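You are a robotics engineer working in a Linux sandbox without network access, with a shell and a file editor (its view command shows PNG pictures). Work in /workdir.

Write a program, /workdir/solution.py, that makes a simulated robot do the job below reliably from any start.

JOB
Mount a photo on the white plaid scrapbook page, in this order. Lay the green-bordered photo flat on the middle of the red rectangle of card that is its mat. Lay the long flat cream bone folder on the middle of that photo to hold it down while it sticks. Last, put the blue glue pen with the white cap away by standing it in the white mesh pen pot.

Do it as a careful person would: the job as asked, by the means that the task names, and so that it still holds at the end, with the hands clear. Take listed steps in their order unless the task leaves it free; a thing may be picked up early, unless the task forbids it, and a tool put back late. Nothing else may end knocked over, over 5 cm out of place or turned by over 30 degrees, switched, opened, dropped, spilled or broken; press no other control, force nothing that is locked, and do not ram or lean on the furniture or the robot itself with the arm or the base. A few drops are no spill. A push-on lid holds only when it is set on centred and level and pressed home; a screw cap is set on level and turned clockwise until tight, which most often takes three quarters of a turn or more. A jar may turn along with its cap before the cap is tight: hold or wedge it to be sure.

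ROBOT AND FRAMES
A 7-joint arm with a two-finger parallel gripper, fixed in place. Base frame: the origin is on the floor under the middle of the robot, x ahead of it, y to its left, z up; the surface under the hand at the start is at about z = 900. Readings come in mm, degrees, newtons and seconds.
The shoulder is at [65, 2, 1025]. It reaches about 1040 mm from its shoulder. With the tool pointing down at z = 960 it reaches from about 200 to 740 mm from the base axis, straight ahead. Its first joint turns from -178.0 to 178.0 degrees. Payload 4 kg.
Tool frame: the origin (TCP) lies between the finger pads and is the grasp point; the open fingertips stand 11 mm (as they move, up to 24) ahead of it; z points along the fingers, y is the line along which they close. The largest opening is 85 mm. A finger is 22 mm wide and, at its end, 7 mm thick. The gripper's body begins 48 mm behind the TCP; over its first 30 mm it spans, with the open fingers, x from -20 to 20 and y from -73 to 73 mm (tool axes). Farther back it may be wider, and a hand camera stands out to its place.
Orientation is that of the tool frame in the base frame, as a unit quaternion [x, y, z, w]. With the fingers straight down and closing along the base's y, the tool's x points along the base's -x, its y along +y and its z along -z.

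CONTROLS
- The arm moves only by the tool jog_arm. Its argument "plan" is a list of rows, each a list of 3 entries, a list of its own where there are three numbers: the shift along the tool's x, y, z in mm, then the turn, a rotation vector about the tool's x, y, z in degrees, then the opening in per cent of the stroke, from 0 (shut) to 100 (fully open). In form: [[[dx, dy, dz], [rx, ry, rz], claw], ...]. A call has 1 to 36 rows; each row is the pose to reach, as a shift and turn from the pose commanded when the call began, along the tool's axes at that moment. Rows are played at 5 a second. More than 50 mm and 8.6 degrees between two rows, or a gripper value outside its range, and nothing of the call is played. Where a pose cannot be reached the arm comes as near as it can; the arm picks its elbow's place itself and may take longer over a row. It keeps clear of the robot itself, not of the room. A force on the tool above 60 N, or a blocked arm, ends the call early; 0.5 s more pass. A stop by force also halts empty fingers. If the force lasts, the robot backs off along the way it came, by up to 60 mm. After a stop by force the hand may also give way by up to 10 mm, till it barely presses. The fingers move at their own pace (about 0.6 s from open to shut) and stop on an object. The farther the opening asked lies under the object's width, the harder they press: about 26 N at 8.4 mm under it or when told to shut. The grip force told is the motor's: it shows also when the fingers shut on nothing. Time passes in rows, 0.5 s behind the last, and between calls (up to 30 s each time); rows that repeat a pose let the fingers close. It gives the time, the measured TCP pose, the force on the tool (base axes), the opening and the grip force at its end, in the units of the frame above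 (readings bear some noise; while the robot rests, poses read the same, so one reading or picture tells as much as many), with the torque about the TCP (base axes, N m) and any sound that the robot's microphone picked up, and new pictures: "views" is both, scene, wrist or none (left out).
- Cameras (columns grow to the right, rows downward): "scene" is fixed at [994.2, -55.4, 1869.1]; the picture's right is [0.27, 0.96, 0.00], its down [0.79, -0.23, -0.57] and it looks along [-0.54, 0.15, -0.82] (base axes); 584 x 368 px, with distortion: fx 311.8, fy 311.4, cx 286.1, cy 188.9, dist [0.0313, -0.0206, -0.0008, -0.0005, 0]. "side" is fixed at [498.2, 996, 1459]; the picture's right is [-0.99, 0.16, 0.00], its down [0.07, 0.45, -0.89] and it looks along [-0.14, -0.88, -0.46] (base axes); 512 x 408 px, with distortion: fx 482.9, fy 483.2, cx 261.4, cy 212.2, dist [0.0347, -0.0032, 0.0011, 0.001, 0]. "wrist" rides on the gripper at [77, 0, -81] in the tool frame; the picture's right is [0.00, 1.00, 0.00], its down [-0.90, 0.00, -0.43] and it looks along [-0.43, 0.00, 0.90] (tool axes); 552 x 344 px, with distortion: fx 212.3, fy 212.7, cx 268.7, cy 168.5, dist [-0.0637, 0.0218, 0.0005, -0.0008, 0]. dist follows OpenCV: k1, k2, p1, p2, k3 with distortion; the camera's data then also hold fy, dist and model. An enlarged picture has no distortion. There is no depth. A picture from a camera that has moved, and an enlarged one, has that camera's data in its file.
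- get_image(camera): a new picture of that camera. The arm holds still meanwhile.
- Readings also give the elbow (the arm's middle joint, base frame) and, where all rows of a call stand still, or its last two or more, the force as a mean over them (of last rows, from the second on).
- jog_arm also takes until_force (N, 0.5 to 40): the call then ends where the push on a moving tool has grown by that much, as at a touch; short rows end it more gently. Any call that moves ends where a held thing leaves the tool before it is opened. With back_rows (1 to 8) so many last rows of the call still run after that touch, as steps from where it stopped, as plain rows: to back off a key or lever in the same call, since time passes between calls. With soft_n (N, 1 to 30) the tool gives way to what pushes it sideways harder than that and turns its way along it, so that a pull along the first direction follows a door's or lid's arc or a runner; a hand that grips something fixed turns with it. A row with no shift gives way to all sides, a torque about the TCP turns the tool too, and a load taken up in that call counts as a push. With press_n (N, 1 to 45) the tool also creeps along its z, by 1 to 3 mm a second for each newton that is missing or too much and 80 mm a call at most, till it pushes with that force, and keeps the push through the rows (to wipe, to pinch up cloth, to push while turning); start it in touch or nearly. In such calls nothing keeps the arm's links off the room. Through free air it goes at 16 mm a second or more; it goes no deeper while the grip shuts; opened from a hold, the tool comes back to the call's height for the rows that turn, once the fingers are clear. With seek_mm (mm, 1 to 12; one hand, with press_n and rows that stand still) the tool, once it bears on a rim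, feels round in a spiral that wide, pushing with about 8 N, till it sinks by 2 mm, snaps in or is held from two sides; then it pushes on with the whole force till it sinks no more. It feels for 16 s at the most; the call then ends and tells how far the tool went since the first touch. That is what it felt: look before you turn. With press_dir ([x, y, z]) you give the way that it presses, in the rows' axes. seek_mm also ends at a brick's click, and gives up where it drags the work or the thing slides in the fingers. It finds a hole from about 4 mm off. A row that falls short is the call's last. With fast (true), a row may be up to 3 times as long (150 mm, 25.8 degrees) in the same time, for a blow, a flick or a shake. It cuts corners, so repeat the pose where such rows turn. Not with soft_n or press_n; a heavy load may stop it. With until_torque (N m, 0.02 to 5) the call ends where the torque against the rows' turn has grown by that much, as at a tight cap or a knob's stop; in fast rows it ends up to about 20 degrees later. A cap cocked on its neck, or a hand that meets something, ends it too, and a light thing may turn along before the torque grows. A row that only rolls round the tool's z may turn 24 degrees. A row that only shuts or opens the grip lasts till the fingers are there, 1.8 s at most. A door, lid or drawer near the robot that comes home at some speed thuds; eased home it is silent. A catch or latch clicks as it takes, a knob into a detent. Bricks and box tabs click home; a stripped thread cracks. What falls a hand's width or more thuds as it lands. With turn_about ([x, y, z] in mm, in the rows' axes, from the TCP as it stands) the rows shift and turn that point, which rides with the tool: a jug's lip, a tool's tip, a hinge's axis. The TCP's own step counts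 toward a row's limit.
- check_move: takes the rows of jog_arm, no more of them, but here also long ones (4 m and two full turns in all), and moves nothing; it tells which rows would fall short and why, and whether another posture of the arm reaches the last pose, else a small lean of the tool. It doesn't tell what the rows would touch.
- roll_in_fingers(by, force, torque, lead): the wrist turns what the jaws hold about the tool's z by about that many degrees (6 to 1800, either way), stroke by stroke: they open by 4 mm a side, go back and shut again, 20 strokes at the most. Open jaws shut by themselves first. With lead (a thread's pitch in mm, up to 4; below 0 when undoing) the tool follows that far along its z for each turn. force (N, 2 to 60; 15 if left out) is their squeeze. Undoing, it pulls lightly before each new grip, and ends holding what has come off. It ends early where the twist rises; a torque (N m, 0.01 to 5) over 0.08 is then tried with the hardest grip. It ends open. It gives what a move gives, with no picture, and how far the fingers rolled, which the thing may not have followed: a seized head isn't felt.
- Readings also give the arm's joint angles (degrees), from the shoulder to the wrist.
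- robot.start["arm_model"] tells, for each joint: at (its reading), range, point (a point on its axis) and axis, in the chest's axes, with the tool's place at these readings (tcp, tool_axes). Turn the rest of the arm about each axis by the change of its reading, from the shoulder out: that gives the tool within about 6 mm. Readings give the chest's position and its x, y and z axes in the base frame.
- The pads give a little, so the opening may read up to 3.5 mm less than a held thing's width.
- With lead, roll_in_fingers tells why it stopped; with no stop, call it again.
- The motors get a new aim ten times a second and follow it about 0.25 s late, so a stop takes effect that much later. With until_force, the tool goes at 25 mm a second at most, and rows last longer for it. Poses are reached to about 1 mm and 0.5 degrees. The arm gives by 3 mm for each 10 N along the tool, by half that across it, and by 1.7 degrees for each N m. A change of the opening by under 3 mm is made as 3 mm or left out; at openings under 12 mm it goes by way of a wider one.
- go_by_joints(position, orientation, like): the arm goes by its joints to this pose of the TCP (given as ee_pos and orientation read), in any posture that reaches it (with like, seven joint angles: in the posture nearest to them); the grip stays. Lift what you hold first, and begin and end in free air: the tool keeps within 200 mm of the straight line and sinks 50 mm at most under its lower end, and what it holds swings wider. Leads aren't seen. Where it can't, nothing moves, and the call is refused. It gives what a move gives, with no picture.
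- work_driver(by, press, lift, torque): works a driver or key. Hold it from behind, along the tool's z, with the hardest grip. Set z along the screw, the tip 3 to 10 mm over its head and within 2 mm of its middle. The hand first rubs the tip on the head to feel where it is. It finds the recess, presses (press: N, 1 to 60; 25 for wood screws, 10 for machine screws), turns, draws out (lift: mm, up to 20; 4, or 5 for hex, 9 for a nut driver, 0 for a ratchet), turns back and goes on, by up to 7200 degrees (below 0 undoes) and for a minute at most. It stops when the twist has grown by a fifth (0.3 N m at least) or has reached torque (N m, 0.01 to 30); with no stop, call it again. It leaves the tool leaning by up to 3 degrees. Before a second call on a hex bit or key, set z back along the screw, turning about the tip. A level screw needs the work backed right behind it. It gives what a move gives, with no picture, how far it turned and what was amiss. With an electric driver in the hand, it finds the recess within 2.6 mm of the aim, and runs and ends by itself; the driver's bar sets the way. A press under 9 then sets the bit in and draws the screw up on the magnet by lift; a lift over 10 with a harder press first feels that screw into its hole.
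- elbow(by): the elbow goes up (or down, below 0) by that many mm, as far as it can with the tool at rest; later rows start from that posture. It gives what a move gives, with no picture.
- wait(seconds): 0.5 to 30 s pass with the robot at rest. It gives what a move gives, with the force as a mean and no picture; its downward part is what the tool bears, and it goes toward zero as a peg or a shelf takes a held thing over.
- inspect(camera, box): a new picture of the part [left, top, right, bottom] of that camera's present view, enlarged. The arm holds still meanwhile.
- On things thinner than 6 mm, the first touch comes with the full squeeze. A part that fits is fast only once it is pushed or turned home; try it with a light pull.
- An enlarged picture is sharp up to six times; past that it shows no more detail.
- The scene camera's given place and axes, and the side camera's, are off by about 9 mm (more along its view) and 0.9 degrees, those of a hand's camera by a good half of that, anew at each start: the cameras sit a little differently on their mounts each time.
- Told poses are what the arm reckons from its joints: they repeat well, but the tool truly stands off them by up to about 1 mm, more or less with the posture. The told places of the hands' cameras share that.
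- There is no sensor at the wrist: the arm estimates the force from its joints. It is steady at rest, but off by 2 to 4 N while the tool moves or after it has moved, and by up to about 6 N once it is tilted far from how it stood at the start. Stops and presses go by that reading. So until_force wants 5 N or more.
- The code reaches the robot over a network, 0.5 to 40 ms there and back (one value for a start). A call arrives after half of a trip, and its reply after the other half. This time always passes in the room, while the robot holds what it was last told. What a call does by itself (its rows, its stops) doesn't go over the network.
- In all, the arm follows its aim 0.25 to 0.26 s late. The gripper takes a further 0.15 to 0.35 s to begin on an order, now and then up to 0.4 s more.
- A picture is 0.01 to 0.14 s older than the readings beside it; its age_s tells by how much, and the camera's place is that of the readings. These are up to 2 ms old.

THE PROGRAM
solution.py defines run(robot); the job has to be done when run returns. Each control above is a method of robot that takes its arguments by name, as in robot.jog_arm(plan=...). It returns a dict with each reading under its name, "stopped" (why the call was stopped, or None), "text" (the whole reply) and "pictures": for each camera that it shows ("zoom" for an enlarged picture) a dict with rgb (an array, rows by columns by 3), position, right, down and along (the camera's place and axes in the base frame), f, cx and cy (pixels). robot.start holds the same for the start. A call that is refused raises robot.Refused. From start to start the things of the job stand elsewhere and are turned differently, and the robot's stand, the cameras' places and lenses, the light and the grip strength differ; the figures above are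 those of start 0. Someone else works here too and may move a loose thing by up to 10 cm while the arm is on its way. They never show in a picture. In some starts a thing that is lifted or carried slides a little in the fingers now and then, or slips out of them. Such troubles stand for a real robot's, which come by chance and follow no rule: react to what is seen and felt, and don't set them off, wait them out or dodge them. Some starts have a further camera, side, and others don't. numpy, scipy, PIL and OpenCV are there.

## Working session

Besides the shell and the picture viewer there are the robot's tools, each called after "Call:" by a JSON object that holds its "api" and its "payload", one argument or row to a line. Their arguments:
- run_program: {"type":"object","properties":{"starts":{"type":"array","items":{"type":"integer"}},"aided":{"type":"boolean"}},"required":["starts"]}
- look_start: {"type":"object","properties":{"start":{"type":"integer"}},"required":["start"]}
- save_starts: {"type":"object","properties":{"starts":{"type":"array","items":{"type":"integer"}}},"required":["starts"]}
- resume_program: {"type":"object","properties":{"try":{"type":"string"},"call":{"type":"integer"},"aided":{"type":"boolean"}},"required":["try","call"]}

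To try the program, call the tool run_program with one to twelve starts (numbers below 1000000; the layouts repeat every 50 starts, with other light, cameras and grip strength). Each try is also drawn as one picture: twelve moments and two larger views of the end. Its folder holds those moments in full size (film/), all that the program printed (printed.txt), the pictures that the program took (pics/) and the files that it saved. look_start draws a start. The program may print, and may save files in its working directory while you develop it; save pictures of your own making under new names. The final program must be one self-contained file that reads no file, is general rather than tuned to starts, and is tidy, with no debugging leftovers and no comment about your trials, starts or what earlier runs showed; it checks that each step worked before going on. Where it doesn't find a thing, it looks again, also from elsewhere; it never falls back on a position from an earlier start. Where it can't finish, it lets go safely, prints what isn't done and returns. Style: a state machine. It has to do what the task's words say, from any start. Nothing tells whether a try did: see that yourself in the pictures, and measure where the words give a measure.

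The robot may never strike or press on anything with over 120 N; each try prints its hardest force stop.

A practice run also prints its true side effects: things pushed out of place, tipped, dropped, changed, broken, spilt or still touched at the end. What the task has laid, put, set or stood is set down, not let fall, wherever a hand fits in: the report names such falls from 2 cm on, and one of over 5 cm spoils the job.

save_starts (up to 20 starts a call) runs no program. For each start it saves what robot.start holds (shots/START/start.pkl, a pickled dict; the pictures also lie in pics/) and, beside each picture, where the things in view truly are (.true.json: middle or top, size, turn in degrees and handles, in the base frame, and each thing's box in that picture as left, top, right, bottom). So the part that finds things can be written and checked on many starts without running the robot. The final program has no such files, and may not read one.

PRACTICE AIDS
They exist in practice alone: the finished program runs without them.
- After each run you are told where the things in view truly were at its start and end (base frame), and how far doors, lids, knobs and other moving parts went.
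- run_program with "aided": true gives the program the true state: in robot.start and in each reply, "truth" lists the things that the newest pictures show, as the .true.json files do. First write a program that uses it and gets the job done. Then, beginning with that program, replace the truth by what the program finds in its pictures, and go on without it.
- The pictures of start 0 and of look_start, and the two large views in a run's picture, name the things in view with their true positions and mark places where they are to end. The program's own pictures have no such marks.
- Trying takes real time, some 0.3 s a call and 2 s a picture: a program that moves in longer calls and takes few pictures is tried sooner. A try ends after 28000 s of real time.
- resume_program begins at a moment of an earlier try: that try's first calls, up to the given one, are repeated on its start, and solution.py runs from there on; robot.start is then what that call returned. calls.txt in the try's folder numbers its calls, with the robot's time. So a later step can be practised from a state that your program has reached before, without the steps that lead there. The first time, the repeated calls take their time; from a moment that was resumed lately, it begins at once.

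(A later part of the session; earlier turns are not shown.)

```bash
cd /workdir; ls runs/009_start0; cut -c1-170 runs/009_start0/log.txt
```

```text
calls.txt
film
film.png
log.txt
pics
printed.txt
solution.py
SURVEY
  #1 go_by t11 [300.2, -150.1, 1130.1] F [0.6, -0.6, -0.8] w 85.1 q [-26, -4, 5, 95, 0, 89, -58]  
  #2 get_image
  #3 go_by t15 [399.9, 0.1, 1149.6] F [0.3, -0.8, -0.1] w 85.1 q [-1, 3, -1, 83, 0, 92, 0]  
  #4 get_image
  #5 go_by t17 [540.3, -100.8, 1169.6] F [1.6, 0.5, 0.2] w 85.1 q [-8, 6, 4, 82, -2, 66, 3]  
  #6 get_image
  #7 go_by t20 [419.7, 380.9, 1149.8] F [-0.2, -0.4, -0.3] w 85.1 q [45, 31, -1, 44, 1, 104, -17]  
  #8 get_image
  #9 go_by t29 [300.0, 250.0, 1180.0] F [0.4, -0.1, -0.4] w 85.1 q [41, 4, -5, 76, 0, 98, 153]  
  #10 get_image
     find photo 5 [369.7, 80.2, 900.8] 93.9 s0.57 err -0.3 0.2 0.2
     find red mat 5 [734.0, 94.7, 903.9] 26.2 s0.82 err -1.0 -0.3 -0.2
     find bone folder 5 [397.3, 404.2, 900.5] -169.3 s0.98 err -0.7 0.2 -0.3
     find glue pen 5 [738.3, -197.3, 908.5] 6.0 s0.95 err 0.8 -0.8 0.0
     find pen pot 5 [254.8, 303.9, 900.5] -0.0 s0.60 err -0.2 1.9 -0.0
  #11 go_by t44 [684.3, 87.6, 1090.5] F [1.1, 0.1, 0.7] w 85.1 q [8, 26, 1, 69, -1, 59, 0]  
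  #12 get_image
     find red mat 1 [734.4, 94.2, 903.9] 26.3 s0.98 err -0.6 -0.8 -0.1
     mount [-1.7, -4.05, -0.5, -0.47, 0.28, -0.14] z 900.5 edge 211
SLIDE_PHOTO
  #13 go_by t47 [321.2, 67.9, 1090.8] F [2.3, 0.1, 0.9] w 85.1 q [13, -24, 0, 121, 0, 58, 0]  
  #14 get_image
     find photo 1 [369.2, 80.1, 900.8] 93.8 s0.65 err -0.8 0.1 0.1
  #15 get_image
     find bone folder 1 [397.7, 404.7, 900.5] -169.3 s1.00 err -0.3 0.7 -0.3
     find pen pot 1 [253.8, 302.9, 900.5] 0.0 s0.62 err -1.2 0.9 0.0
  #16 go_by t50 [367.6, 105.3, 1094.3] F [-0.1, -0.5, -0.6] w 85.1 q [17, 1, -1, 95, 0, 82, -15]  
  #17 jog_a2 t52 [367.5, 105.4, 1094.2] F [-0.1, -0.5, -0.5] w 34.6 q [17, 1, -1, 95, 0, 82, -15]  
  #18 jog_a3 t53 [367.0, 104.4, 1003.9] F [1.6, -1.7, -0.3] w 34.6 q [16, 5, -2, 109, 0, 65, -15]  
  #19 get_image
     find photo 1 [368.8, 79.8, 900.8] 94.1 s0.74 err -1.2 -0.2 0.4
     find pen pot 1 [259.2, 298.4, 900.5] -0.0 s0.42 err 4.2 -3.6 -0.0
  #20 jog_a4 t55 [367.5, 105.4, 932.4] F [0.5, 0.9, -0.2] w 34.6 q [16, 11, -2, 117, 0, 51, -15]  
  #21 jog_a11 t57 [367.7, 105.3, 924.3] F [-0.8, -0.3, 0.8] w 35.0 q [16, 11, -2, 118, 0, 50, -15] stopped in row 8: the force on the tool changed by as much as was asked
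     truth moved green matted photo [370.0, 80.0, 900.0] -> [246.0, -85.0, 900.0] None None
  #22 jog_a27 t63 [265.3, -72.6, 924.2] F [0.9, 0.6, 5.3] w 34.6 q [-5, -2, 13, 134, 0, 47, -40]  
  #23 jog_a6 t64 [265.1, -73.0, 1031.6] F [1.0, 0.4, -0.5] w 33.8 q [-5, -12, 11, 119, 2, 71, -43]  
PINCH_PHOTO
  #24 get_image
     find photo 1 [244.1, -83.5, 900.8] 30.6 s0.65 err -0.9 1.5 -0.3
     find pen pot 1 [383.4, 206.2, 900.5] 0.0 s0.13 err 128.4 -95.8 0.0
  #25 jog_a15 t68 [135.3, -147.1, 900.4] F [5.7, -0.4, 2.0] w 33.8 q [10, -96, 114, 121, 13, 75, 17]  
  #26 jog_a5 t70 [178.7, -121.7, 900.9] F [3.7, 0.3, 2.1] w 33.8 q [13, -97, 115, 128, 15, 64, 15]  
  #27 jog_a2 t71 [178.5, -121.8, 901.0] F [3.2, 0.0, 1.9] w 1.5 q [13, -97, 115, 129, 15, 64, 15]  
LAY_PHOTO
     truth moved green matted photo [245.0, -85.0, 900.0] -> [253.0, -82.0, 988.0] None None
  #28 jog_a9 t74 [192.8, -114.2, 1020.1] F [3.2, -0.5, 1.7] w 1.5 q [12, -66, 84, 135, -2, 61, 3]  
     truth moved green matted photo [253.0, -82.0, 988.0] -> [744.0, 97.0, 983.0] None None
  #29 jog_a24 t80 [687.6, 70.7, 1026.9] F [4.2, 0.7, 2.1] w 1.5 q [130, -35, 119, 111, -28, -2, -24]  
  #30 get_image
     truth moved green matted photo [743.0, 97.0, 983.0] -> [733.0, 92.0, 911.0] None None
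  #31 jog_a14 t84 [669.5, 62.2, 934.1] F [3.5, 0.4, 1.4] w 1.5 q [128, -52, 116, 119, -19, -19, -21]  
  #32 get_image
  #33 inspect
     truth moved green matted photo [733.0, 92.0, 911.0] -> [735.0, 93.0, 914.0] None None
  #34 jog_a2 t85 [669.5, 62.1, 934.1] F [3.3, 0.5, 1.3] w 11.8 q [128, -52, 116, 119, -19, -19, -21]  
     truth moved green matted photo [735.0, 93.0, 914.0] -> [734.0, 92.0, 904.0] None None
  #35 jog_a5 t87 [635.1, 45.0, 934.2] F [3.2, 0.0, 1.3] w 11.8 q [122, -51, 113, 125, -17, -21, -21]  
  #36 jog_a7 t89 [635.1, 45.8, 1090.8] F [3.0, 1.8, 0.9] w 11.8 q [112, -26, 106, 113, -29, 8, -28]  
CHECK_PHOTO
  #37 jog_a2 t91 [635.3, 46.0, 1090.4] F [2.5, 1.3, 0.5] w 85.1 q [112, -25, 107, 113, -28, 8, -28]  
  #38 go_by t96 [685.6, 87.0, 1090.7] F [2.3, 1.4, 1.3] w 85.1 q [8, 26, 0, 68, 0, 59, 0]  
  #39 get_image
     find photo 1 [733.9, 92.5, 903.9] 26.3 s0.59 err -0.1 0.5 0.1
PICK_FOLDER
  #40 go_by t99 [386.9, 402.7, 1090.6] F [2.1, -0.3, 0.7] w 85.1 q [56, 20, 0, 75, 11, 74, -49]  
  #41 get_image
     find bone folder 1 [397.5, 403.5, 900.5] -169.2 s1.00 err -0.5 -0.5 -0.2
     find pen pot 1 [328.3, 405.3, 900.5] 0.0 s0.29 err 73.3 103.3 0.0
  #42 jog_a2 t102 [387.4, 402.5, 1090.5] F [1.5, -0.3, 0.2] w 42.6 q [56, 20, 0, 74, 11, 74, -48]  
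  #43 jog_a3 t103 [387.8, 403.4, 997.5] F [1.1, -0.2, 0.7] w 42.6 q [56, 23, 0, 87, 12, 58, -52]  
  #44 get_image
     find bone folder 1 [398.5, 403.3, 900.5] -169.2 s0.93 err 0.5 -0.7 -0.2
     find pen pot 1 [384.5, 372.0, 900.5] -0.0 s0.21 err 129.5 70.0 -0.0
  #45 jog_a5 t104 [403.4, 402.5, 933.6] F [1.8, 0.6, 0.6] w 42.6 q [55, 28, 0, 92, 14, 48, -53]  
  #46 jog_a11 t107 [402.8, 404.0, 924.7] F [0.7, -0.8, 1.5] w 42.6 q [56, 29, 0, 93, 14, 47, -53] stopped in row 11: the force on the tool changed by as much as was asked
  #47 jog_a1 t108 [402.9, 403.8, 927.1] F [1.4, -0.4, 0.0] w 42.6 q [56, 28, 0, 93, 14, 47, -53]  
  #48 jog_a2 t110 [402.8, 403.9, 927.3] F [1.4, -0.4, 0.0] w 21.7 q [56, 28, 0, 93, 14, 47, -53]  
LAY_FOLDER
     truth moved bone folder [398.0, 404.0, 903.0] -> [733.0, 92.0, 917.0] -154.0 0
  #49 jog_a28 t116 [737.5, 92.5, 940.9] F [2.0, 0.5, 0.7] w 21.7 q [1, 46, -9, 57, 2, 61, 18]  
     truth moved bone folder [733.0, 92.0, 917.0] -> [734.0, 92.0, 907.0] -154.0 0
  #50 jog_a17 t119 [737.9, 92.7, 931.0] F [1.0, -0.1, 0.4] w 21.7 q [1, 47, -9, 58, 2, 60, 18] stopped in row 12: the force on the tool changed by as much as was asked; t
  #51 jog_a2 t120 [737.9, 92.7, 930.9] F [1.2, 0.1, -0.2] w 42.9 q [1, 47, -9, 58, 2, 60, 18]  
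  #52 jog_a7 t122 [723.7, 86.5, 1089.5] F [2.2, 1.5, -0.3] w 42.6 q [1, 42, -9, 37, 1, 85, 18]  
CHECK_FOLDER
  #53 jog_a2 t124 [723.4, 86.5, 1089.9] F [1.5, 0.5, 0.1] w 85.1 q [1, 42, -9, 37, 1, 85, 18]  
  #54 go_by t126 [684.5, 85.8, 1090.6] F [2.0, 0.4, 0.8] w 85.1 q [7, 26, 0, 68, 0, 59, 0]  
  #55 get_image
     find bone folder 1 [731.4, 90.6, 903.9] -153.6 s0.83 err -2.6 -1.4 0.4
  #56 get_image
     find photo 1 [734.1, 92.8, 903.9] 26.4 s0.62 err 0.1 0.8 0.2
FIND_PEN
  #57 go_by t128 [690.1, -183.6, 1090.7] F [2.3, 0.9, 0.6] w 85.1 q [-16, 30, 0, 62, 0, 62, 0]  
  #58 get_image
     find glue pen 1 [735.7, -196.7, 908.5] 5.9 s0.97 err -1.8 -0.3 -0.1
  #59 go_by t132 [273.9, -126.3, 1131.2] F [1.9, 0.8, 1.2] w 85.1 q [-30, -8, 0, 98, 0, 90, -59]  
  #60 get_image
  #61 go_by t136 [374.5, 23.9, 1150.6] F [2.2, -1.0, -0.1] w 85.1 q [-10, 0, -14, 86, 0, 92, -4]  
  #62 get_image
  #63 go_by t139 [394.1, 404.2, 1151.3] F [0.7, -0.9, 0.5] w 85.1 q [49, 31, -1, 44, 0, 104, -20]  
  #64 get_image
     find pen pot 1 [255.0, 300.0, 900.5] -0.0 s0.52 err -0.0 -2.0 -0.0
PICK_PEN
  #65 go_by t143 [713.3, -199.2, 1090.8] F [0.8, -0.6, 0.3] w 85.1 q [-19, 46, 2, 29, -8, 91, 25]  
  #66 get_image
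     find glue pen 1 [734.8, -197.0, 908.5] 5.7 s1.00 err -2.7 -0.6 -0.3
     find pen pot 1 [125.0, 170.0, 900.5] 0.0 s0.00 err -130.0 -132.0 0.0
  #67 jog_a2 t145 [713.3, -199.3, 1091.1] F [0.8, -0.6, 0.4] w 36.5 q [-19, 46, 2, 29, -8, 90, 25]  
  #68 jog_a3 t146 [713.2, -199.4, 1000.0] F [1.5, -0.7, -0.6] w 36.5 q [-20, 44, 0, 50, -6, 71, 27]  
  #69 get_image
     find glue pen 1 [734.4, -197.5, 908.5] 5.7 s0.97 err -3.0 -1.0 -0.3
     find pen pot 1 [125.0, 170.0, 900.5] 0.0 s0.00 err -130.0 -132.0 0.0
  #70 jog_a5 t148 [726.6, -197.0, 934.3] F [1.2, 0.2, 1.7] w 36.5 q [-19, 48, 0, 54, -6, 63, 27]  
  #71 jog_a11 t151 [727.0, -197.6, 928.2] F [1.3, 0.8, 1.8] w 36.5 q [-19, 48, 0, 55, -6, 62, 27] stopped in row 10: the force on the tool changed by as much as was asked
  #72 jog_a1 t151 [727.0, -197.5, 930.3] F [2.1, 1.1, 0.1] w 36.5 q [-19, 48, 0, 54, -6, 62, 27]  
  #73 jog_a2 t153 [727.1, -197.5, 930.4] F [2.1, 1.2, 0.2] w 13.7 q [-19, 48, 0, 54, -6, 62, 27]  
REST_PEN
     truth moved glue pen [732.0, -196.0, 909.0] -> [410.0, -52.0, 920.0] 0.0 89
  #74 jog_a28 t159 [410.5, -57.5, 940.8] F [2.1, -0.7, 0.2] w 13.7 q [-43, 19, -28, 108, -6, 58, 109]  
     truth moved glue pen [410.0, -52.0, 920.0] -> [411.0, -52.0, 907.0] 0.0 90
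  #75 jog_a17 t162 [411.2, -57.4, 927.5] F [1.7, -1.3, 1.8] w 13.7 q [-43, 21, -28, 109, -5, 55, 109] stopped in row 12: the force on the tool changed by as much as was a
  #76 jog_a2 t163 [411.3, -57.4, 927.5] F [1.8, -1.1, 1.0] w 36.5 q [-43, 21, -28, 109, -5, 55, 109]  
  #77 jog_a7 t166 [410.0, -72.5, 1090.7] F [1.4, -0.5, -0.3] w 36.5 q [-46, 11, -28, 88, -9, 85, 109]  
FIND_PEN
  #78 jog_a2 t167 [410.0, -72.5, 1090.6] F [1.4, -0.6, -0.2] w 85.1 q [-46, 11, -28, 88, -9, 85, 109]  
  #79 go_by t173 [361.9, -43.2, 1090.5] F [1.5, -0.6, 0.0] w 85.1 q [-8, -18, 0, 118, 0, 55, 0]  
  #80 get_image
     find glue pen 1 [410.1, -46.7, 907.2] 89.9 s1.00 err -0.9 -0.2 -0.1
TAKE_CAP
  #81 go_by t181 [410.2, 55.9, 1090.7] F [0.3, -1.2, -1.2] w 85.1 q [38, 20, 0, 89, 34, 99, -131]  
  #82 get_image
     find glue pen 1 [409.8, -47.8, 907.2] 90.0 s0.97 err -1.2 -1.3 -0.0
     find pen pot 1 [336.0, 181.3, 900.5] -0.0 s0.10 err 81.0 -120.7 -0.0
  #83 jog_a2 t183 [410.2, 55.9, 1090.7] F [0.4, -1.3, -1.1] w 36.5 q [38, 20, 0, 89, 34, 99, -131]  
  #84 jog_a4 t184 [409.6, 56.5, 981.8] F [-1.4, 0.7, -2.2] w 36.5 q [38, 28, 0, 100, 33, 84, -141]  
  #85 get_image
     find glue pen 1 [410.0, -49.6, 907.2] 89.8 s0.95 err -1.0 -3.1 -0.2
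     find pen pot 1 [125.0, 170.0, 900.5] 0.0 s0.00 err -130.0 -132.0 0.0
  #86 jog_a5 t186 [410.6, 10.9, 932.7] F [-1.0, 0.4, -0.9] w 36.5 q [35, 30, 2, 108, 37, 73, -143]  
  #87 jog_a11 t188 [411.1, 11.3, 924.3] F [-1.7, 0.1, -0.6] w 36.5 q [35, 31, 3, 109, 37, 71, -144] stopped in row 9: the force on the tool changed by as much as was aske
  #88 jog_a1 t189 [411.1, 11.3, 926.3] F [-2.1, -0.3, -1.4] w 36.5 q [35, 30, 3, 108, 37, 72, -144]  
  #89 jog_a2 t190 [411.2, 11.3, 926.3] F [-2.0, -0.4, -1.4] w 14.1 q [35, 30, 3, 108, 37, 72, -144]  
STAND_PEN
     truth moved glue pen [411.0, -52.0, 907.0] -> [410.0, -52.0, 1041.0] 0.0 90
  #90 jog_a6 t192 [410.6, 11.6, 1060.6] F [-0.3, -0.4, -1.9] w 14.1 q [35, 19, 3, 97, 35, 90, -130]  
     truth moved glue pen [410.0, -52.0, 1041.0] -> [331.0, 269.0, 1084.0] 20.0 30
  #91 jog_a20 t197 [326.8, 283.2, 1149.7] F [1.5, -0.5, -1.2] w 14.1 q [30, 6, -5, 82, -13, 86, -105]  
  #92 get_image
     find pen pot 1 [253.7, 303.6, 900.5] 0.0 s0.65 err -1.3 1.6 0.0
     truth moved glue pen [331.0, 269.0, 1084.0] -> [259.0, 288.0, 1088.0] 20.0 8
  #93 jog_a6 t198 [269.5, 262.0, 1149.5] F [3.1, -2.3, -0.7] w 14.1 q [13, 0, 7, 110, -50, 88, -66]  
  #94 get_image
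     truth moved glue pen [259.0, 288.0, 1088.0] -> [259.0, 287.0, 965.0] 20.0 7
  #95 jog_a34 t206 [269.6, 261.9, 1026.4] F [2.0, -1.8, 2.0] w 14.1 q [12, 9, 6, 125, -54, 73, -45] stopped in row 33: the force on the tool changed by as much as was ask
     truth moved glue pen [259.0, 287.0, 965.0] -> [260.0, 281.0, 964.0] 20.0 13
  #96 jog_a2 t207 [269.6, 261.9, 1026.4] F [1.9, -1.7, 1.5] w 30.0 q [12, 9, 6, 125, -54, 73, -45]  
  #97 jog_a5 t209 [281.6, 227.6, 1054.0] F [2.5, -3.0, -0.6] w 30.0 q [8, 7, 9, 121, -49, 81, -46]  
  #98 jog_a2 t210 [280.8, 228.6, 1091.0] F [2.0, -2.5, -0.3] w 30.0 q [8, 4, 9, 116, -48, 85, -53]  
  #99 jog_a6 t211 [324.6, 286.1, 1150.6] F [0.5, -1.3, 0.0] w 30.0 q [30, 6, -6, 82, -13, 87, -106]  
CHECK_PEN
  #100 get_image
  #101 go_by t217 [227.1, 261.4, 1090.7] F [2.0, -0.2, -0.1] w 30.0 q [57, -18, 0, 117, 0, 55, 0]  
  #102 get_image
     find pen pot 1 [254.2, 302.6, 900.5] 0.0 s0.67 err -0.8 0.6 0.0
```

View /workdir/runs/009_start0/film.png

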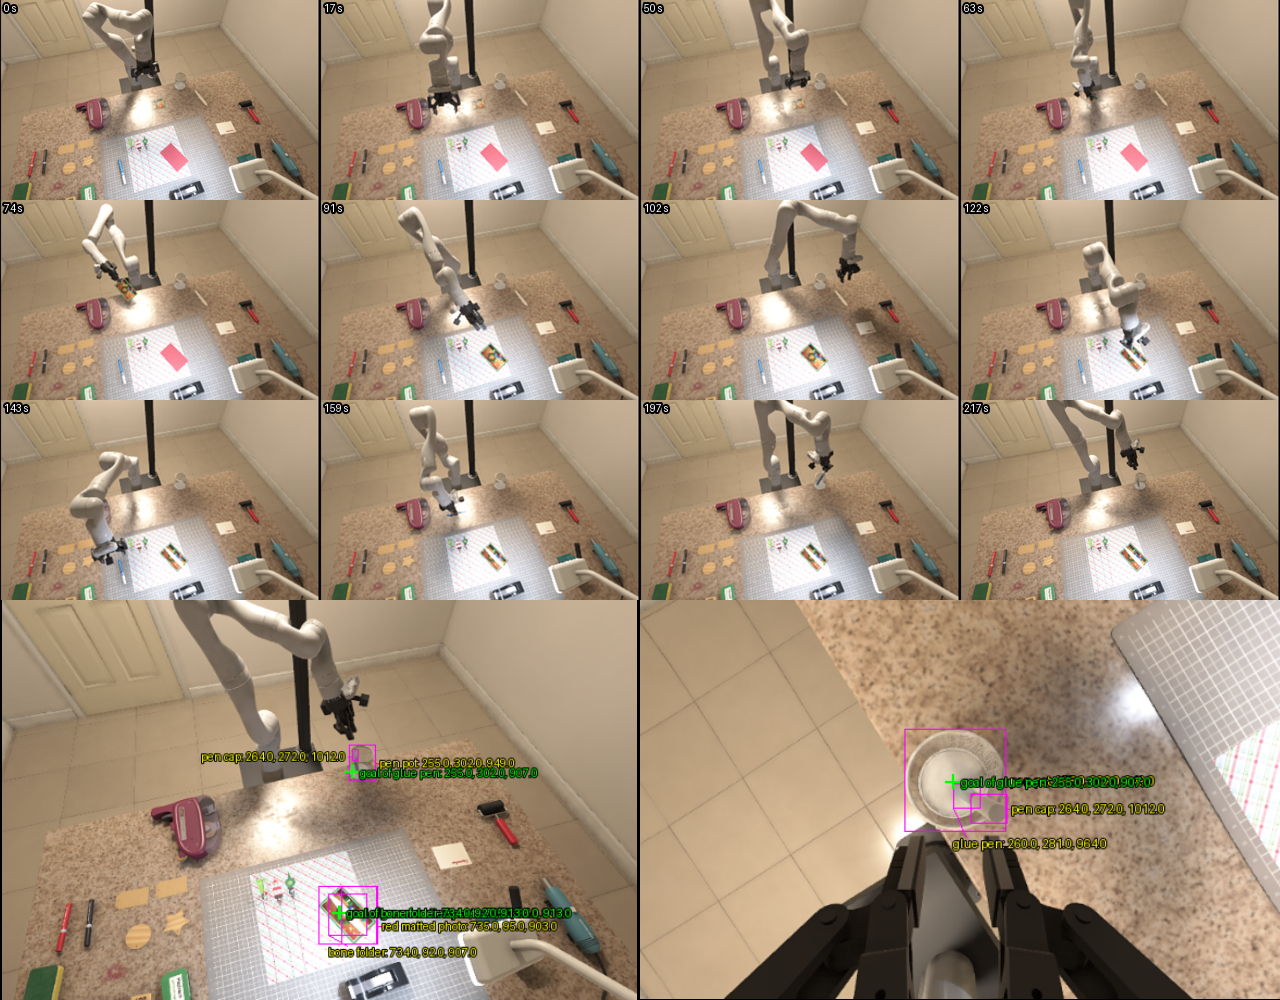

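```bash
cd /workdir
cat > s.py <<'E'
import sys,glob,re
for d in sorted(glob.glob('runs/%s_start*'%sys.argv[1]),key=lambda d:int(d.split('start')[1])):
    L=open(d+'/log.txt').read().splitlines()
    st=[l for l in L if l and l[0]!=' ']
    ab={'SURVEY':'S','SLIDE_PHOTO':'sl','PINCH_PHOTO':'pi','LAY_PHOTO':'la','CHECK_PHOTO':'cP','PICK_FOLDER':'pF','LAY_FOLDER':'lF','CHECK_FOLDER':'cF','FIND_PEN':'fN','PICK_PEN':'pN','REST_PEN':'rN','TAKE_CAP':'tc','STAND_PEN':'sN','CHECK_PEN':'cN'}
    print(d[5:],' '.join(ab.get(x,x) for x in st),'|',[l.strip() for l in L if 'mount' in l][:1])
    cur=''
    for l in L:
        if l and l[0]!=' ': cur=l
        if 'EXC' in l or 'REFUSED' in l or 'NOTE' in l: print('    ',cur,l.strip()[:200])
E
python s.py 009
```

```text
009_start0 S sl pi la cP pF lF cF fN pN rN fN tc sN cN | ['mount [-1.7, -4.05, -0.5, -0.47, 0.28, -0.14] z 900.5 edge 211']
```

Call:
{"api": "run_program", "payload": {
  "starts": [1,2,4,10,12,15],
  "aided": true
}}

```text
start 1: the program ran to its end; ended at 220 s after 102 calls; force stops 0; side effects: none; picture: runs/010_start1/film.png
truly, at the start (base frame, mm): green matted photo middle [320.0, 80.0, 900.0], its own corners [[271.0, 147.0, 900.0], [280.0, 7.0, 900.0], [369.0, 13.0, 900.0], [360.0, 153.0, 900.0]], 100% lying open; red matted photo middle [685.0, 95.0, 903.0], its own corners [[642.0, 24.0, 903.0], [767.0, 86.0, 903.0], [728.0, 166.0, 903.0], [602.0, 104.0, 903.0]], 100% lying open; bone folder middle [333.0, 300.0, 903.0], turned 88.0 degrees; glue pen middle [682.0, -197.0, 909.0], turned -84.0 degrees; pen pot middle [238.0, 279.0, 949.0], turned -77.0 degrees; round paper ornament middle [558.0, -40.0, 905.0], turned 0.0 degrees; bow tail middle [534.0, -120.0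, 906.0]; striped paper ornament middle [570.0, -81.0, 905.0], turned 1.0 degrees; paper bell middle [549.0, -123.0, 905.0], turned 0.0 degrees; bow tail middle [575.0, -102.0, 904.0]; plaid scrapbook page middle [650.0, 0.0, 903.0], its own corners [[497.0, -152.0, 903.0], [802.0, -152.0, 903.0], [802.0, 152.0, 903.0], [498.0, 153.0, 903.0]], 100% lying open; adhesive roll middle [311.0, -259.0, 910.0], turned 0.0 degrees; tape gun cover middle [285.0, -288.0, 934.0], turned to -0.0 degrees (shut 0.0, open 120.0); hanging twine middle [701.0, -49.0, 904.0]
truly, at the end (base frame, mm): green matted photo middle [683.0, 89.0, 904.0], its own corners [[725.0, 161.0, 904.0], [600.0, 98.0, 904.0], [640.0, 18.0, 904.0], [765.0, 81.0, 904.0]], 100% lying open; red matted photo middle [686.0, 93.0, 903.0], its own corners [[643.0, 21.0, 903.0], [768.0, 85.0, 903.0], [728.0, 164.0, 903.0], [603.0, 101.0, 903.0]], 100% lying open; bone folder middle [684.0, 94.0, 907.0], turned -154.0 degrees; glue pen middle [244.0, 259.0, 964.0], turned 20.0 degrees; pen pot middle [238.0, 279.0, 949.0], turned -77.0 degrees; pen cap middle [248.0, 248.0, 1012.0], turned 20.0 degrees; top drawer middle [407.0, 450.0, 779.0], slid to 0.0 (shut 0.0, open 475.0)
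truly, parts that move: tape gun cover turns from 0 (shut) to 120 (open) degrees: -0 at the start, -0 to -0 on the way, -0 at the end; tape gun roller turns from 0 (shut) to 360 (open) degrees: 0 at the start, 0 to 0 on the way, 0 at the end; tape gun trigger slides from 0 (shut) to 6 (open) mm: -0 at the start, -0 to -0 on the way, -0 at the end; rubber roller turns from 0 (shut) to 360 (open) degrees: 0 at the start, 0 to 0 on the way, 0 at the end; top drawer slides from 0 (shut) to 475 (open) mm: 0 at the start, 0 to 0 on the way, 0 at the end; embosser lever turns from 0 (shut) to 30 (open) degrees: -0 at the start, -0 to -0 on the way, -0 at the end; left cupboard door turns from 0 (shut) to 108 (open) degrees: 0 at the start, 0 to 0 on the way, 0 at the end; second drawer slides from 0 (shut) to 475 (open) mm: 0 at the start, 0 to 0 on the way, 0 at the end
All done.

start 2: the program ran to its end; ended at 219 s after 102 calls; force stops 0; side effects: none; picture: runs/010_start2/film.png
truly, at the start (base frame, mm): green matted photo middle [370.0, -20.0, 900.0], its own corners [[321.0, 47.0, 900.0], [330.0, -93.0, 900.0], [419.0, -87.0, 900.0], [410.0, 53.0, 900.0]], 100% lying open; red matted photo middle [735.0, -5.0, 903.0], its own corners [[692.0, -76.0, 903.0], [817.0, -14.0, 903.0], [778.0, 66.0, 903.0], [652.0, 4.0, 903.0]], 100% lying open; bone folder middle [300.0, 239.0, 903.0], turned -89.0 degrees; glue pen middle [732.0, -297.0, 909.0], turned -84.0 degrees; pen pot middle [379.0, 295.0, 949.0], turned -64.0 degrees
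truly, at the end (base frame, mm): green matted photo middle [733.0, -4.0, 904.0], its own corners [[774.0, 68.0, 904.0], [650.0, 3.0, 904.0], [691.0, -76.0, 904.0], [815.0, -11.0, 904.0]], 100% lying open; red matted photo middle [734.0, -4.0, 903.0], its own corners [[691.0, -75.0, 903.0], [816.0, -12.0, 903.0], [776.0, 67.0, 903.0], [651.0, 4.0, 903.0]], 100% lying open; bone folder middle [733.0, -4.0, 907.0], turned -153.0 degrees; glue pen middle [377.0, 273.0, 964.0], turned -2.0 degrees; pen pot middle [379.0, 295.0, 949.0], turned -64.0 degrees; pen cap middle [377.0, 262.0, 1012.0], turned -2.0 degrees; journaling card middle [650.0, 360.0, 900.0], its own corners [[617.0, 413.0, 900.0], [608.0, 313.0, 900.0], [684.0, 307.0, 900.0], [692.0, 406.0, 900.0]], 100% lying open; rubber roller middle [530.0, 560.0, 916.0], turned to 0.0 degrees (shut 0.0, open 360.0); brayer roller middle [601.0, 559.0, 910.0], turned -90.0 degrees
truly, parts that move: tape gun cover turns from 0 (shut) to 120 (open) degrees: -0 at the start, -0 to -0 on the way, -0 at the end; tape gun trigger slides from 0 (shut) to 6 (open) mm: -0 at the start, -0 to -0 on the way, -0 at the end; tape gun roller turns from 0 (shut) to 360 (open) degrees: 0 at the start, 0 to 0 on the way, 0 at the end; rubber roller turns from 0 (shut) to 360 (open) degrees: 0 at the start, 0 to 0 on the way, 0 at the end
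All done.

start 4: the program ran to its end; ended at 212 s after 104 calls; force stops 0; side effects: none; picture: runs/010_start4/film.png
truly, at the start (base frame, mm): green matted photo middle [320.0, -20.0, 900.0], its own corners [[271.0, 47.0, 900.0], [280.0, -93.0, 900.0], [369.0, -87.0, 900.0], [360.0, 53.0, 900.0]], 100% lying open; red matted photo middle [685.0, -5.0, 903.0], its own corners [[642.0, -76.0, 903.0], [767.0, -14.0, 903.0], [728.0, 66.0, 903.0], [602.0, 4.0, 903.0]], 100% lying open; bone folder middle [178.0, 34.0, 903.0], turned -86.0 degrees; glue pen middle [682.0, -297.0, 909.0], turned -84.0 degrees; pen pot middle [306.0, 186.0, 949.0], turned -11.0 degrees; tape gun cover middle [285.0, -388.0, 934.0], turned to -0.0 degrees (shut 0.0, open 120.0); adhesive roll middle [311.0, -359.0, 910.0], turned 0.0 degrees; bow tail middle [534.0, -220.0, 906.0]; paper bell middle [549.0, -223.0, 905.0], turned 0.0 degrees; tape gun middle [291.0, -422.0, 915.0], turned 0.0 degrees; round paper ornament middle [558.0, -140.0, 905.0], turned 0.0 degrees; striped paper ornament middle [570.0, -182.0, 905.0], turned 1.0 degrees; bow tail middle [575.0, -202.0, 904.0]; tape gun roller middle [393.0, -441.0, 919.0], turned to 0.0 degrees (shut 0.0, open 360.0); bow tail middle [571.0, -255.0, 903.0]; tape gun trigger middle [230.0, -473.0, 917.0], slid to -0.0 (shut 0.0, open 6.0)
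truly, at the end (base frame, mm): green matted photo middle [688.0, -7.0, 904.0], its own corners [[730.0, 64.0, 904.0], [605.0, 1.0, 904.0], [646.0, -79.0, 904.0], [771.0, -15.0, 904.0]], 100% lying open; red matted photo middle [687.0, -7.0, 903.0], its own corners [[643.0, -78.0, 903.0], [769.0, -17.0, 903.0], [730.0, 63.0, 903.0], [604.0, 2.0, 903.0]], 100% lying open; bone folder middle [688.0, -4.0, 907.0], turned 27.0 degrees; glue pen middle [400.0, -152.0, 907.0], turned 0.0 degrees; pen pot middle [306.0, 186.0, 949.0], turned -11.0 degrees; pen cap middle [400.0, -104.0, 907.0], turned 0.0 degrees; bow tail middle [534.0, -221.0, 906.0]; paper bell middle [549.0, -224.0, 905.0], turned 0.0 degrees; round paper ornament middle [559.0, -141.0, 905.0], turned 0.0 degrees; striped paper ornament middle [570.0, -183.0, 905.0], turned 1.0 degrees; red gem middle [566.0, -216.0, 904.0], turned -70.0 degrees; bow tail middle [575.0, -203.0, 904.0]; bow loop middle [580.0, -220.0, 904.0]; bow tail middle [571.0, -256.0, 903.0]; bow loop middle [583.0, -239.0, 904.0]; bow loop middle [600.0, -153.0, 904.0]
truly, parts that move: tape gun cover turns from 0 (shut) to 120 (open) degrees: -0 at the start, -0 to -0 on the way, -0 at the end; tape gun roller turns from 0 (shut) to 360 (open) degrees: 0 at the start, 0 to 0 on the way, 0 at the end; tape gun trigger slides from 0 (shut) to 6 (open) mm: -0 at the start, -0 to -0 on the way, -0 at the end; top drawer slides from 0 (shut) to 475 (open) mm: 0 at the start, 0 to 0 on the way, 0 at the end; embosser lever turns from 0 (shut) to 30 (open) degrees: -0 at the start, -0 to -0 on the way, -0 at the end; rubber roller turns from 0 (shut) to 360 (open) degrees: 0 at the start, 0 to 0 on the way, 0 at the end; left cupboard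 door turns from 0 (shut) to 108 (open) degrees: 0 at the start, 0 to 0 on the way, 0 at the end
FIND_PEN: it found no way there; nothing moved
FIND_PEN: it found no way there; nothing moved
FIND_PEN: it found no way there; nothing moved
FIND_PEN: it found no way there; nothing moved
FIND_PEN: it found no way there; nothing moved
FIND_PEN: it found no way there; nothing moved
FIND_PEN: it found no way there; nothing moved
Not done: the glue pen standing in the pot

start 10: the program ran to its end; ended at 233 s after 103 calls; force stops 0; side effects: none; picture: runs/010_start10/film.png
truly, at the start (base frame, mm): green matted photo middle [370.0, 180.0, 900.0], its own corners [[321.0, 247.0, 900.0], [331.0, 107.0, 900.0], [419.0, 113.0, 900.0], [410.0, 253.0, 900.0]], 100% lying open; red matted photo middle [735.0, 195.0, 903.0], its own corners [[692.0, 124.0, 903.0], [817.0, 186.0, 903.0], [778.0, 266.0, 903.0], [652.0, 204.0, 903.0]], 100% lying open; bone folder middle [221.0, 440.0, 903.0], turned -90.0 degrees; glue pen middle [732.0, -97.0, 909.0], turned -84.0 degrees; pen pot middle [358.0, 509.0, 949.0], turned 23.0 degrees
truly, at the end (base frame, mm): green matted photo middle [734.0, 192.0, 904.0], its own corners [[776.0, 263.0, 904.0], [651.0, 200.0, 904.0], [691.0, 120.0, 904.0], [816.0, 183.0, 904.0]], 100% lying open; red matted photo middle [735.0, 195.0, 903.0], its own corners [[692.0, 124.0, 903.0], [817.0, 186.0, 903.0], [778.0, 266.0, 903.0], [652.0, 204.0, 903.0]], 100% lying open; bone folder middle [733.0, 192.0, 907.0], turned 26.0 degrees; glue pen middle [336.0, 515.0, 965.0], turned -100.0 degrees; pen pot middle [358.0, 509.0, 949.0], turned 23.0 degrees; pen cap middle [327.0, 516.0, 1012.0], turned -100.0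 degrees; journaling card middle [650.0, 560.0, 900.0], its own corners [[617.0, 613.0, 900.0], [608.0, 513.0, 900.0], [684.0, 507.0, 900.0], [692.0, 606.0, 900.0]], 100% lying open; rubber roller middle [530.0, 760.0, 916.0], turned to 0.0 degrees (shut 0.0, open 360.0); brayer roller middle [601.0, 759.0, 910.0], turned -90.0 degrees
truly, parts that move: tape gun cover turns from 0 (shut) to 120 (open) degrees: -0 at the start, -0 to -0 on the way, -0 at the end; tape gun trigger slides from 0 (shut) to 6 (open) mm: -0 at the start, -0 to -0 on the way, -0 at the end; tape gun roller turns from 0 (shut) to 360 (open) degrees: 0 at the start, 0 to 0 on the way, 0 at the end; top drawer slides from 0 (shut) to 475 (open) mm: 0 at the start, 0 to 0 on the way, 0 at the end; rubber roller turns from 0 (shut) to 360 (open) degrees: 0 at the start, 0 to 0 on the way, 0 at the end
All done.

start 12: the program ran to its end; ended at 221 s after 102 calls; force stops 0; side effects: none; picture: runs/010_start12/film.png
truly, at the start (base frame, mm): green matted photo middle [370.0, 30.0, 900.0], its own corners [[321.0, 97.0, 900.0], [330.0, -43.0, 900.0], [419.0, -37.0, 900.0], [410.0, 103.0, 900.0]], 100% lying open; red matted photo middle [735.0, 45.0, 903.0], its own corners [[692.0, -26.0, 903.0], [817.0, 36.0, 903.0], [778.0, 116.0, 903.0], [652.0, 54.0, 903.0]], 100% lying open; bone folder middle [267.0, 316.0, 903.0], turned 92.0 degrees; glue pen middle [732.0, -247.0, 909.0], turned -84.0 degrees; pen pot middle [358.0, 324.0, 949.0], turned -49.0 degrees; round paper ornament middle [608.0, -90.0, 905.0], turned 0.0 degrees; striped paper ornament middle [620.0, -132.0, 905.0], turned 1.0 degrees; bow tail middle [584.0, -170.0, 906.0]; paper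 bell middle [599.0, -173.0, 905.0], turned 0.0 degrees
truly, at the end (base frame, mm): green matted photo middle [735.0, 44.0, 904.0], its own corners [[777.0, 115.0, 904.0], [652.0, 52.0, 904.0], [692.0, -27.0, 904.0], [817.0, 36.0, 904.0]], 100% lying open; red matted photo middle [735.0, 45.0, 903.0], its own corners [[692.0, -26.0, 903.0], [817.0, 36.0, 903.0], [778.0, 116.0, 903.0], [652.0, 54.0, 903.0]], 100% lying open; bone folder middle [737.0, 45.0, 907.0], turned 27.0 degrees; glue pen middle [441.0, 330.0, 965.0], turned -1.0 degrees; pen pot middle [444.0, 353.0, 949.0], turned -48.0 degrees; pen cap middle [441.0, 322.0, 1012.0], turned -1.0 degrees; journaling card middle [650.0, 410.0, 900.0], its own corners [[617.0, 463.0, 900.0], [608.0, 363.0, 900.0], [684.0, 357.0, 900.0], [692.0, 456.0, 900.0]], 100% lying open; top drawer middle [457.0, 400.0, 779.0], slid to 0.0 (shut 0.0, open 475.0); rubber roller middle [530.0, 610.0, 916.0], turned to 0.0 degrees (shut 0.0, open 360.0); brayer roller middle [601.0, 609.0, 910.0], turned -90.0 degrees
truly, parts that move: tape gun cover turns from 0 (shut) to 120 (open) degrees: -0 at the start, -0 to -0 on the way, -0 at the end; tape gun trigger slides from 0 (shut) to 6 (open) mm: -0 at the start, -0 to -0 on the way, -0 at the end; tape gun roller turns from 0 (shut) to 360 (open) degrees: 0 at the start, 0 to 0 on the way, 0 at the end; rubber roller turns from 0 (shut) to 360 (open) degrees: 0 at the start, 0 to 0 on the way, 0 at the end; top drawer slides from 0 (shut) to 475 (open) mm: 0 at the start, 0 to 0 on the way, 0 at the end; left cupboard door turns from 0 (shut) to 108 (open) degrees: 0 at the start, 0 to 0 on the way, 0 at the end; second drawer slides from 0 (shut) to 475 (open) mm: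 0 at the start, 0 to 0 on the way, 0 at the end; embosser lever turns from 0 (shut) to 30 (open) degrees: -0 at the start, -0 to -0 on the way, -0 at the end
All done.

start 15: the program ran to its end; ended at 225 s after 116 calls; force stops 0; side effects: none; picture: runs/010_start15/film.png
truly, at the start (base frame, mm): green matted photo middle [370.0, -20.0, 900.0], its own corners [[321.0, 47.0, 900.0], [330.0, -93.0, 900.0], [419.0, -87.0, 900.0], [410.0, 53.0, 900.0]], 100% lying open; red matted photo middle [735.0, -5.0, 903.0], its own corners [[692.0, -76.0, 903.0], [817.0, -14.0, 903.0], [778.0, 66.0, 903.0], [652.0, 4.0, 903.0]], 100% lying open; bone folder middle [397.0, 71.0, 903.0], turned 180.0 degrees; glue pen middle [732.0, -297.0, 909.0], turned -84.0 degrees; pen pot middle [312.0, 247.0, 949.0], turned -132.0 degrees; tape gun cover middle [335.0, -388.0, 934.0], turned to -0.0 degrees (shut 0.0, open 120.0); adhesive roll middle [361.0, -359.0, 910.0], turned 0.0 degrees; tape gun middle [341.0, -422.0, 915.0], turned 0.0 degrees; tape gun trigger middle [280.0, -473.0, 917.0], slid to -0.0 (shut 0.0, open 6.0); bow tail middle [584.0, -220.0, 906.0]; paper bell middle [599.0, -223.0, 905.0], turned 0.0 degrees; bow tail middle [621.0, -255.0, 903.0]; chipboard tag middle [522.0, -480.0, 901.0], turned -91.0 degrees; striped paper ornament middle [620.0, -182.0, 905.0], turned 1.0 degrees; round paper ornament middle [608.0, -140.0, 905.0], turned 0.0 degrees; wooden star middle [634.0, -470.0, 902.0], turned -82.0 degrees
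truly, at the end (base frame, mm): green matted photo middle [733.0, -7.0, 904.0], its own corners [[776.0, 64.0, 904.0], [651.0, 2.0, 904.0], [690.0, -77.0, 904.0], [816.0, -15.0, 904.0]], 100% lying open; red matted photo middle [735.0, -5.0, 903.0], its own corners [[692.0, -76.0, 903.0], [817.0, -14.0, 903.0], [778.0, 66.0, 903.0], [652.0, 4.0, 903.0]], 100% lying open; bone folder middle [733.0, -7.0, 907.0], turned -154.0 degrees; glue pen middle [312.0, 225.0, 965.0], turned -1.0 degrees; pen pot middle [312.0, 247.0, 949.0], turned -132.0 degrees; pen cap middle [312.0, 216.0, 1012.0], turned -1.0 degrees; top drawer middle [457.0, 350.0, 779.0], slid to 0.0 (shut 0.0, open 475.0); journaling card middle [650.0, 360.0, 900.0], its own corners [[617.0, 413.0, 900.0], [608.0, 313.0, 900.0], [684.0, 307.0, 900.0], [692.0, 406.0, 900.0]], 100% lying open
truly, parts that move: tape gun cover turns from 0 (shut) to 120 (open) degrees: -0 at the start, -0 to -0 on the way, -0 at the end; tape gun trigger slides from 0 (shut) to 6 (open) mm: -0 at the start, -0 to -0 on the way, -0 at the end; rubber roller turns from 0 (shut) to 360 (open) degrees: 0 at the start, 0 to 0 on the way, 0 at the end; top drawer slides from 0 (shut) to 475 (open) mm: 0 at the start, 0 to 0 on the way, 0 at the end; left cupboard door turns from 0 (shut) to 108 (open) degrees: 0 at the start, 0 to 0 on the way, 0 at the end; second drawer slides from 0 (shut) to 475 (open) mm: 0 at the start, 0 to 0 on the way, 0 at the end
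PICK_FOLDER: the bone folder isn't in the fingers
All done.
```

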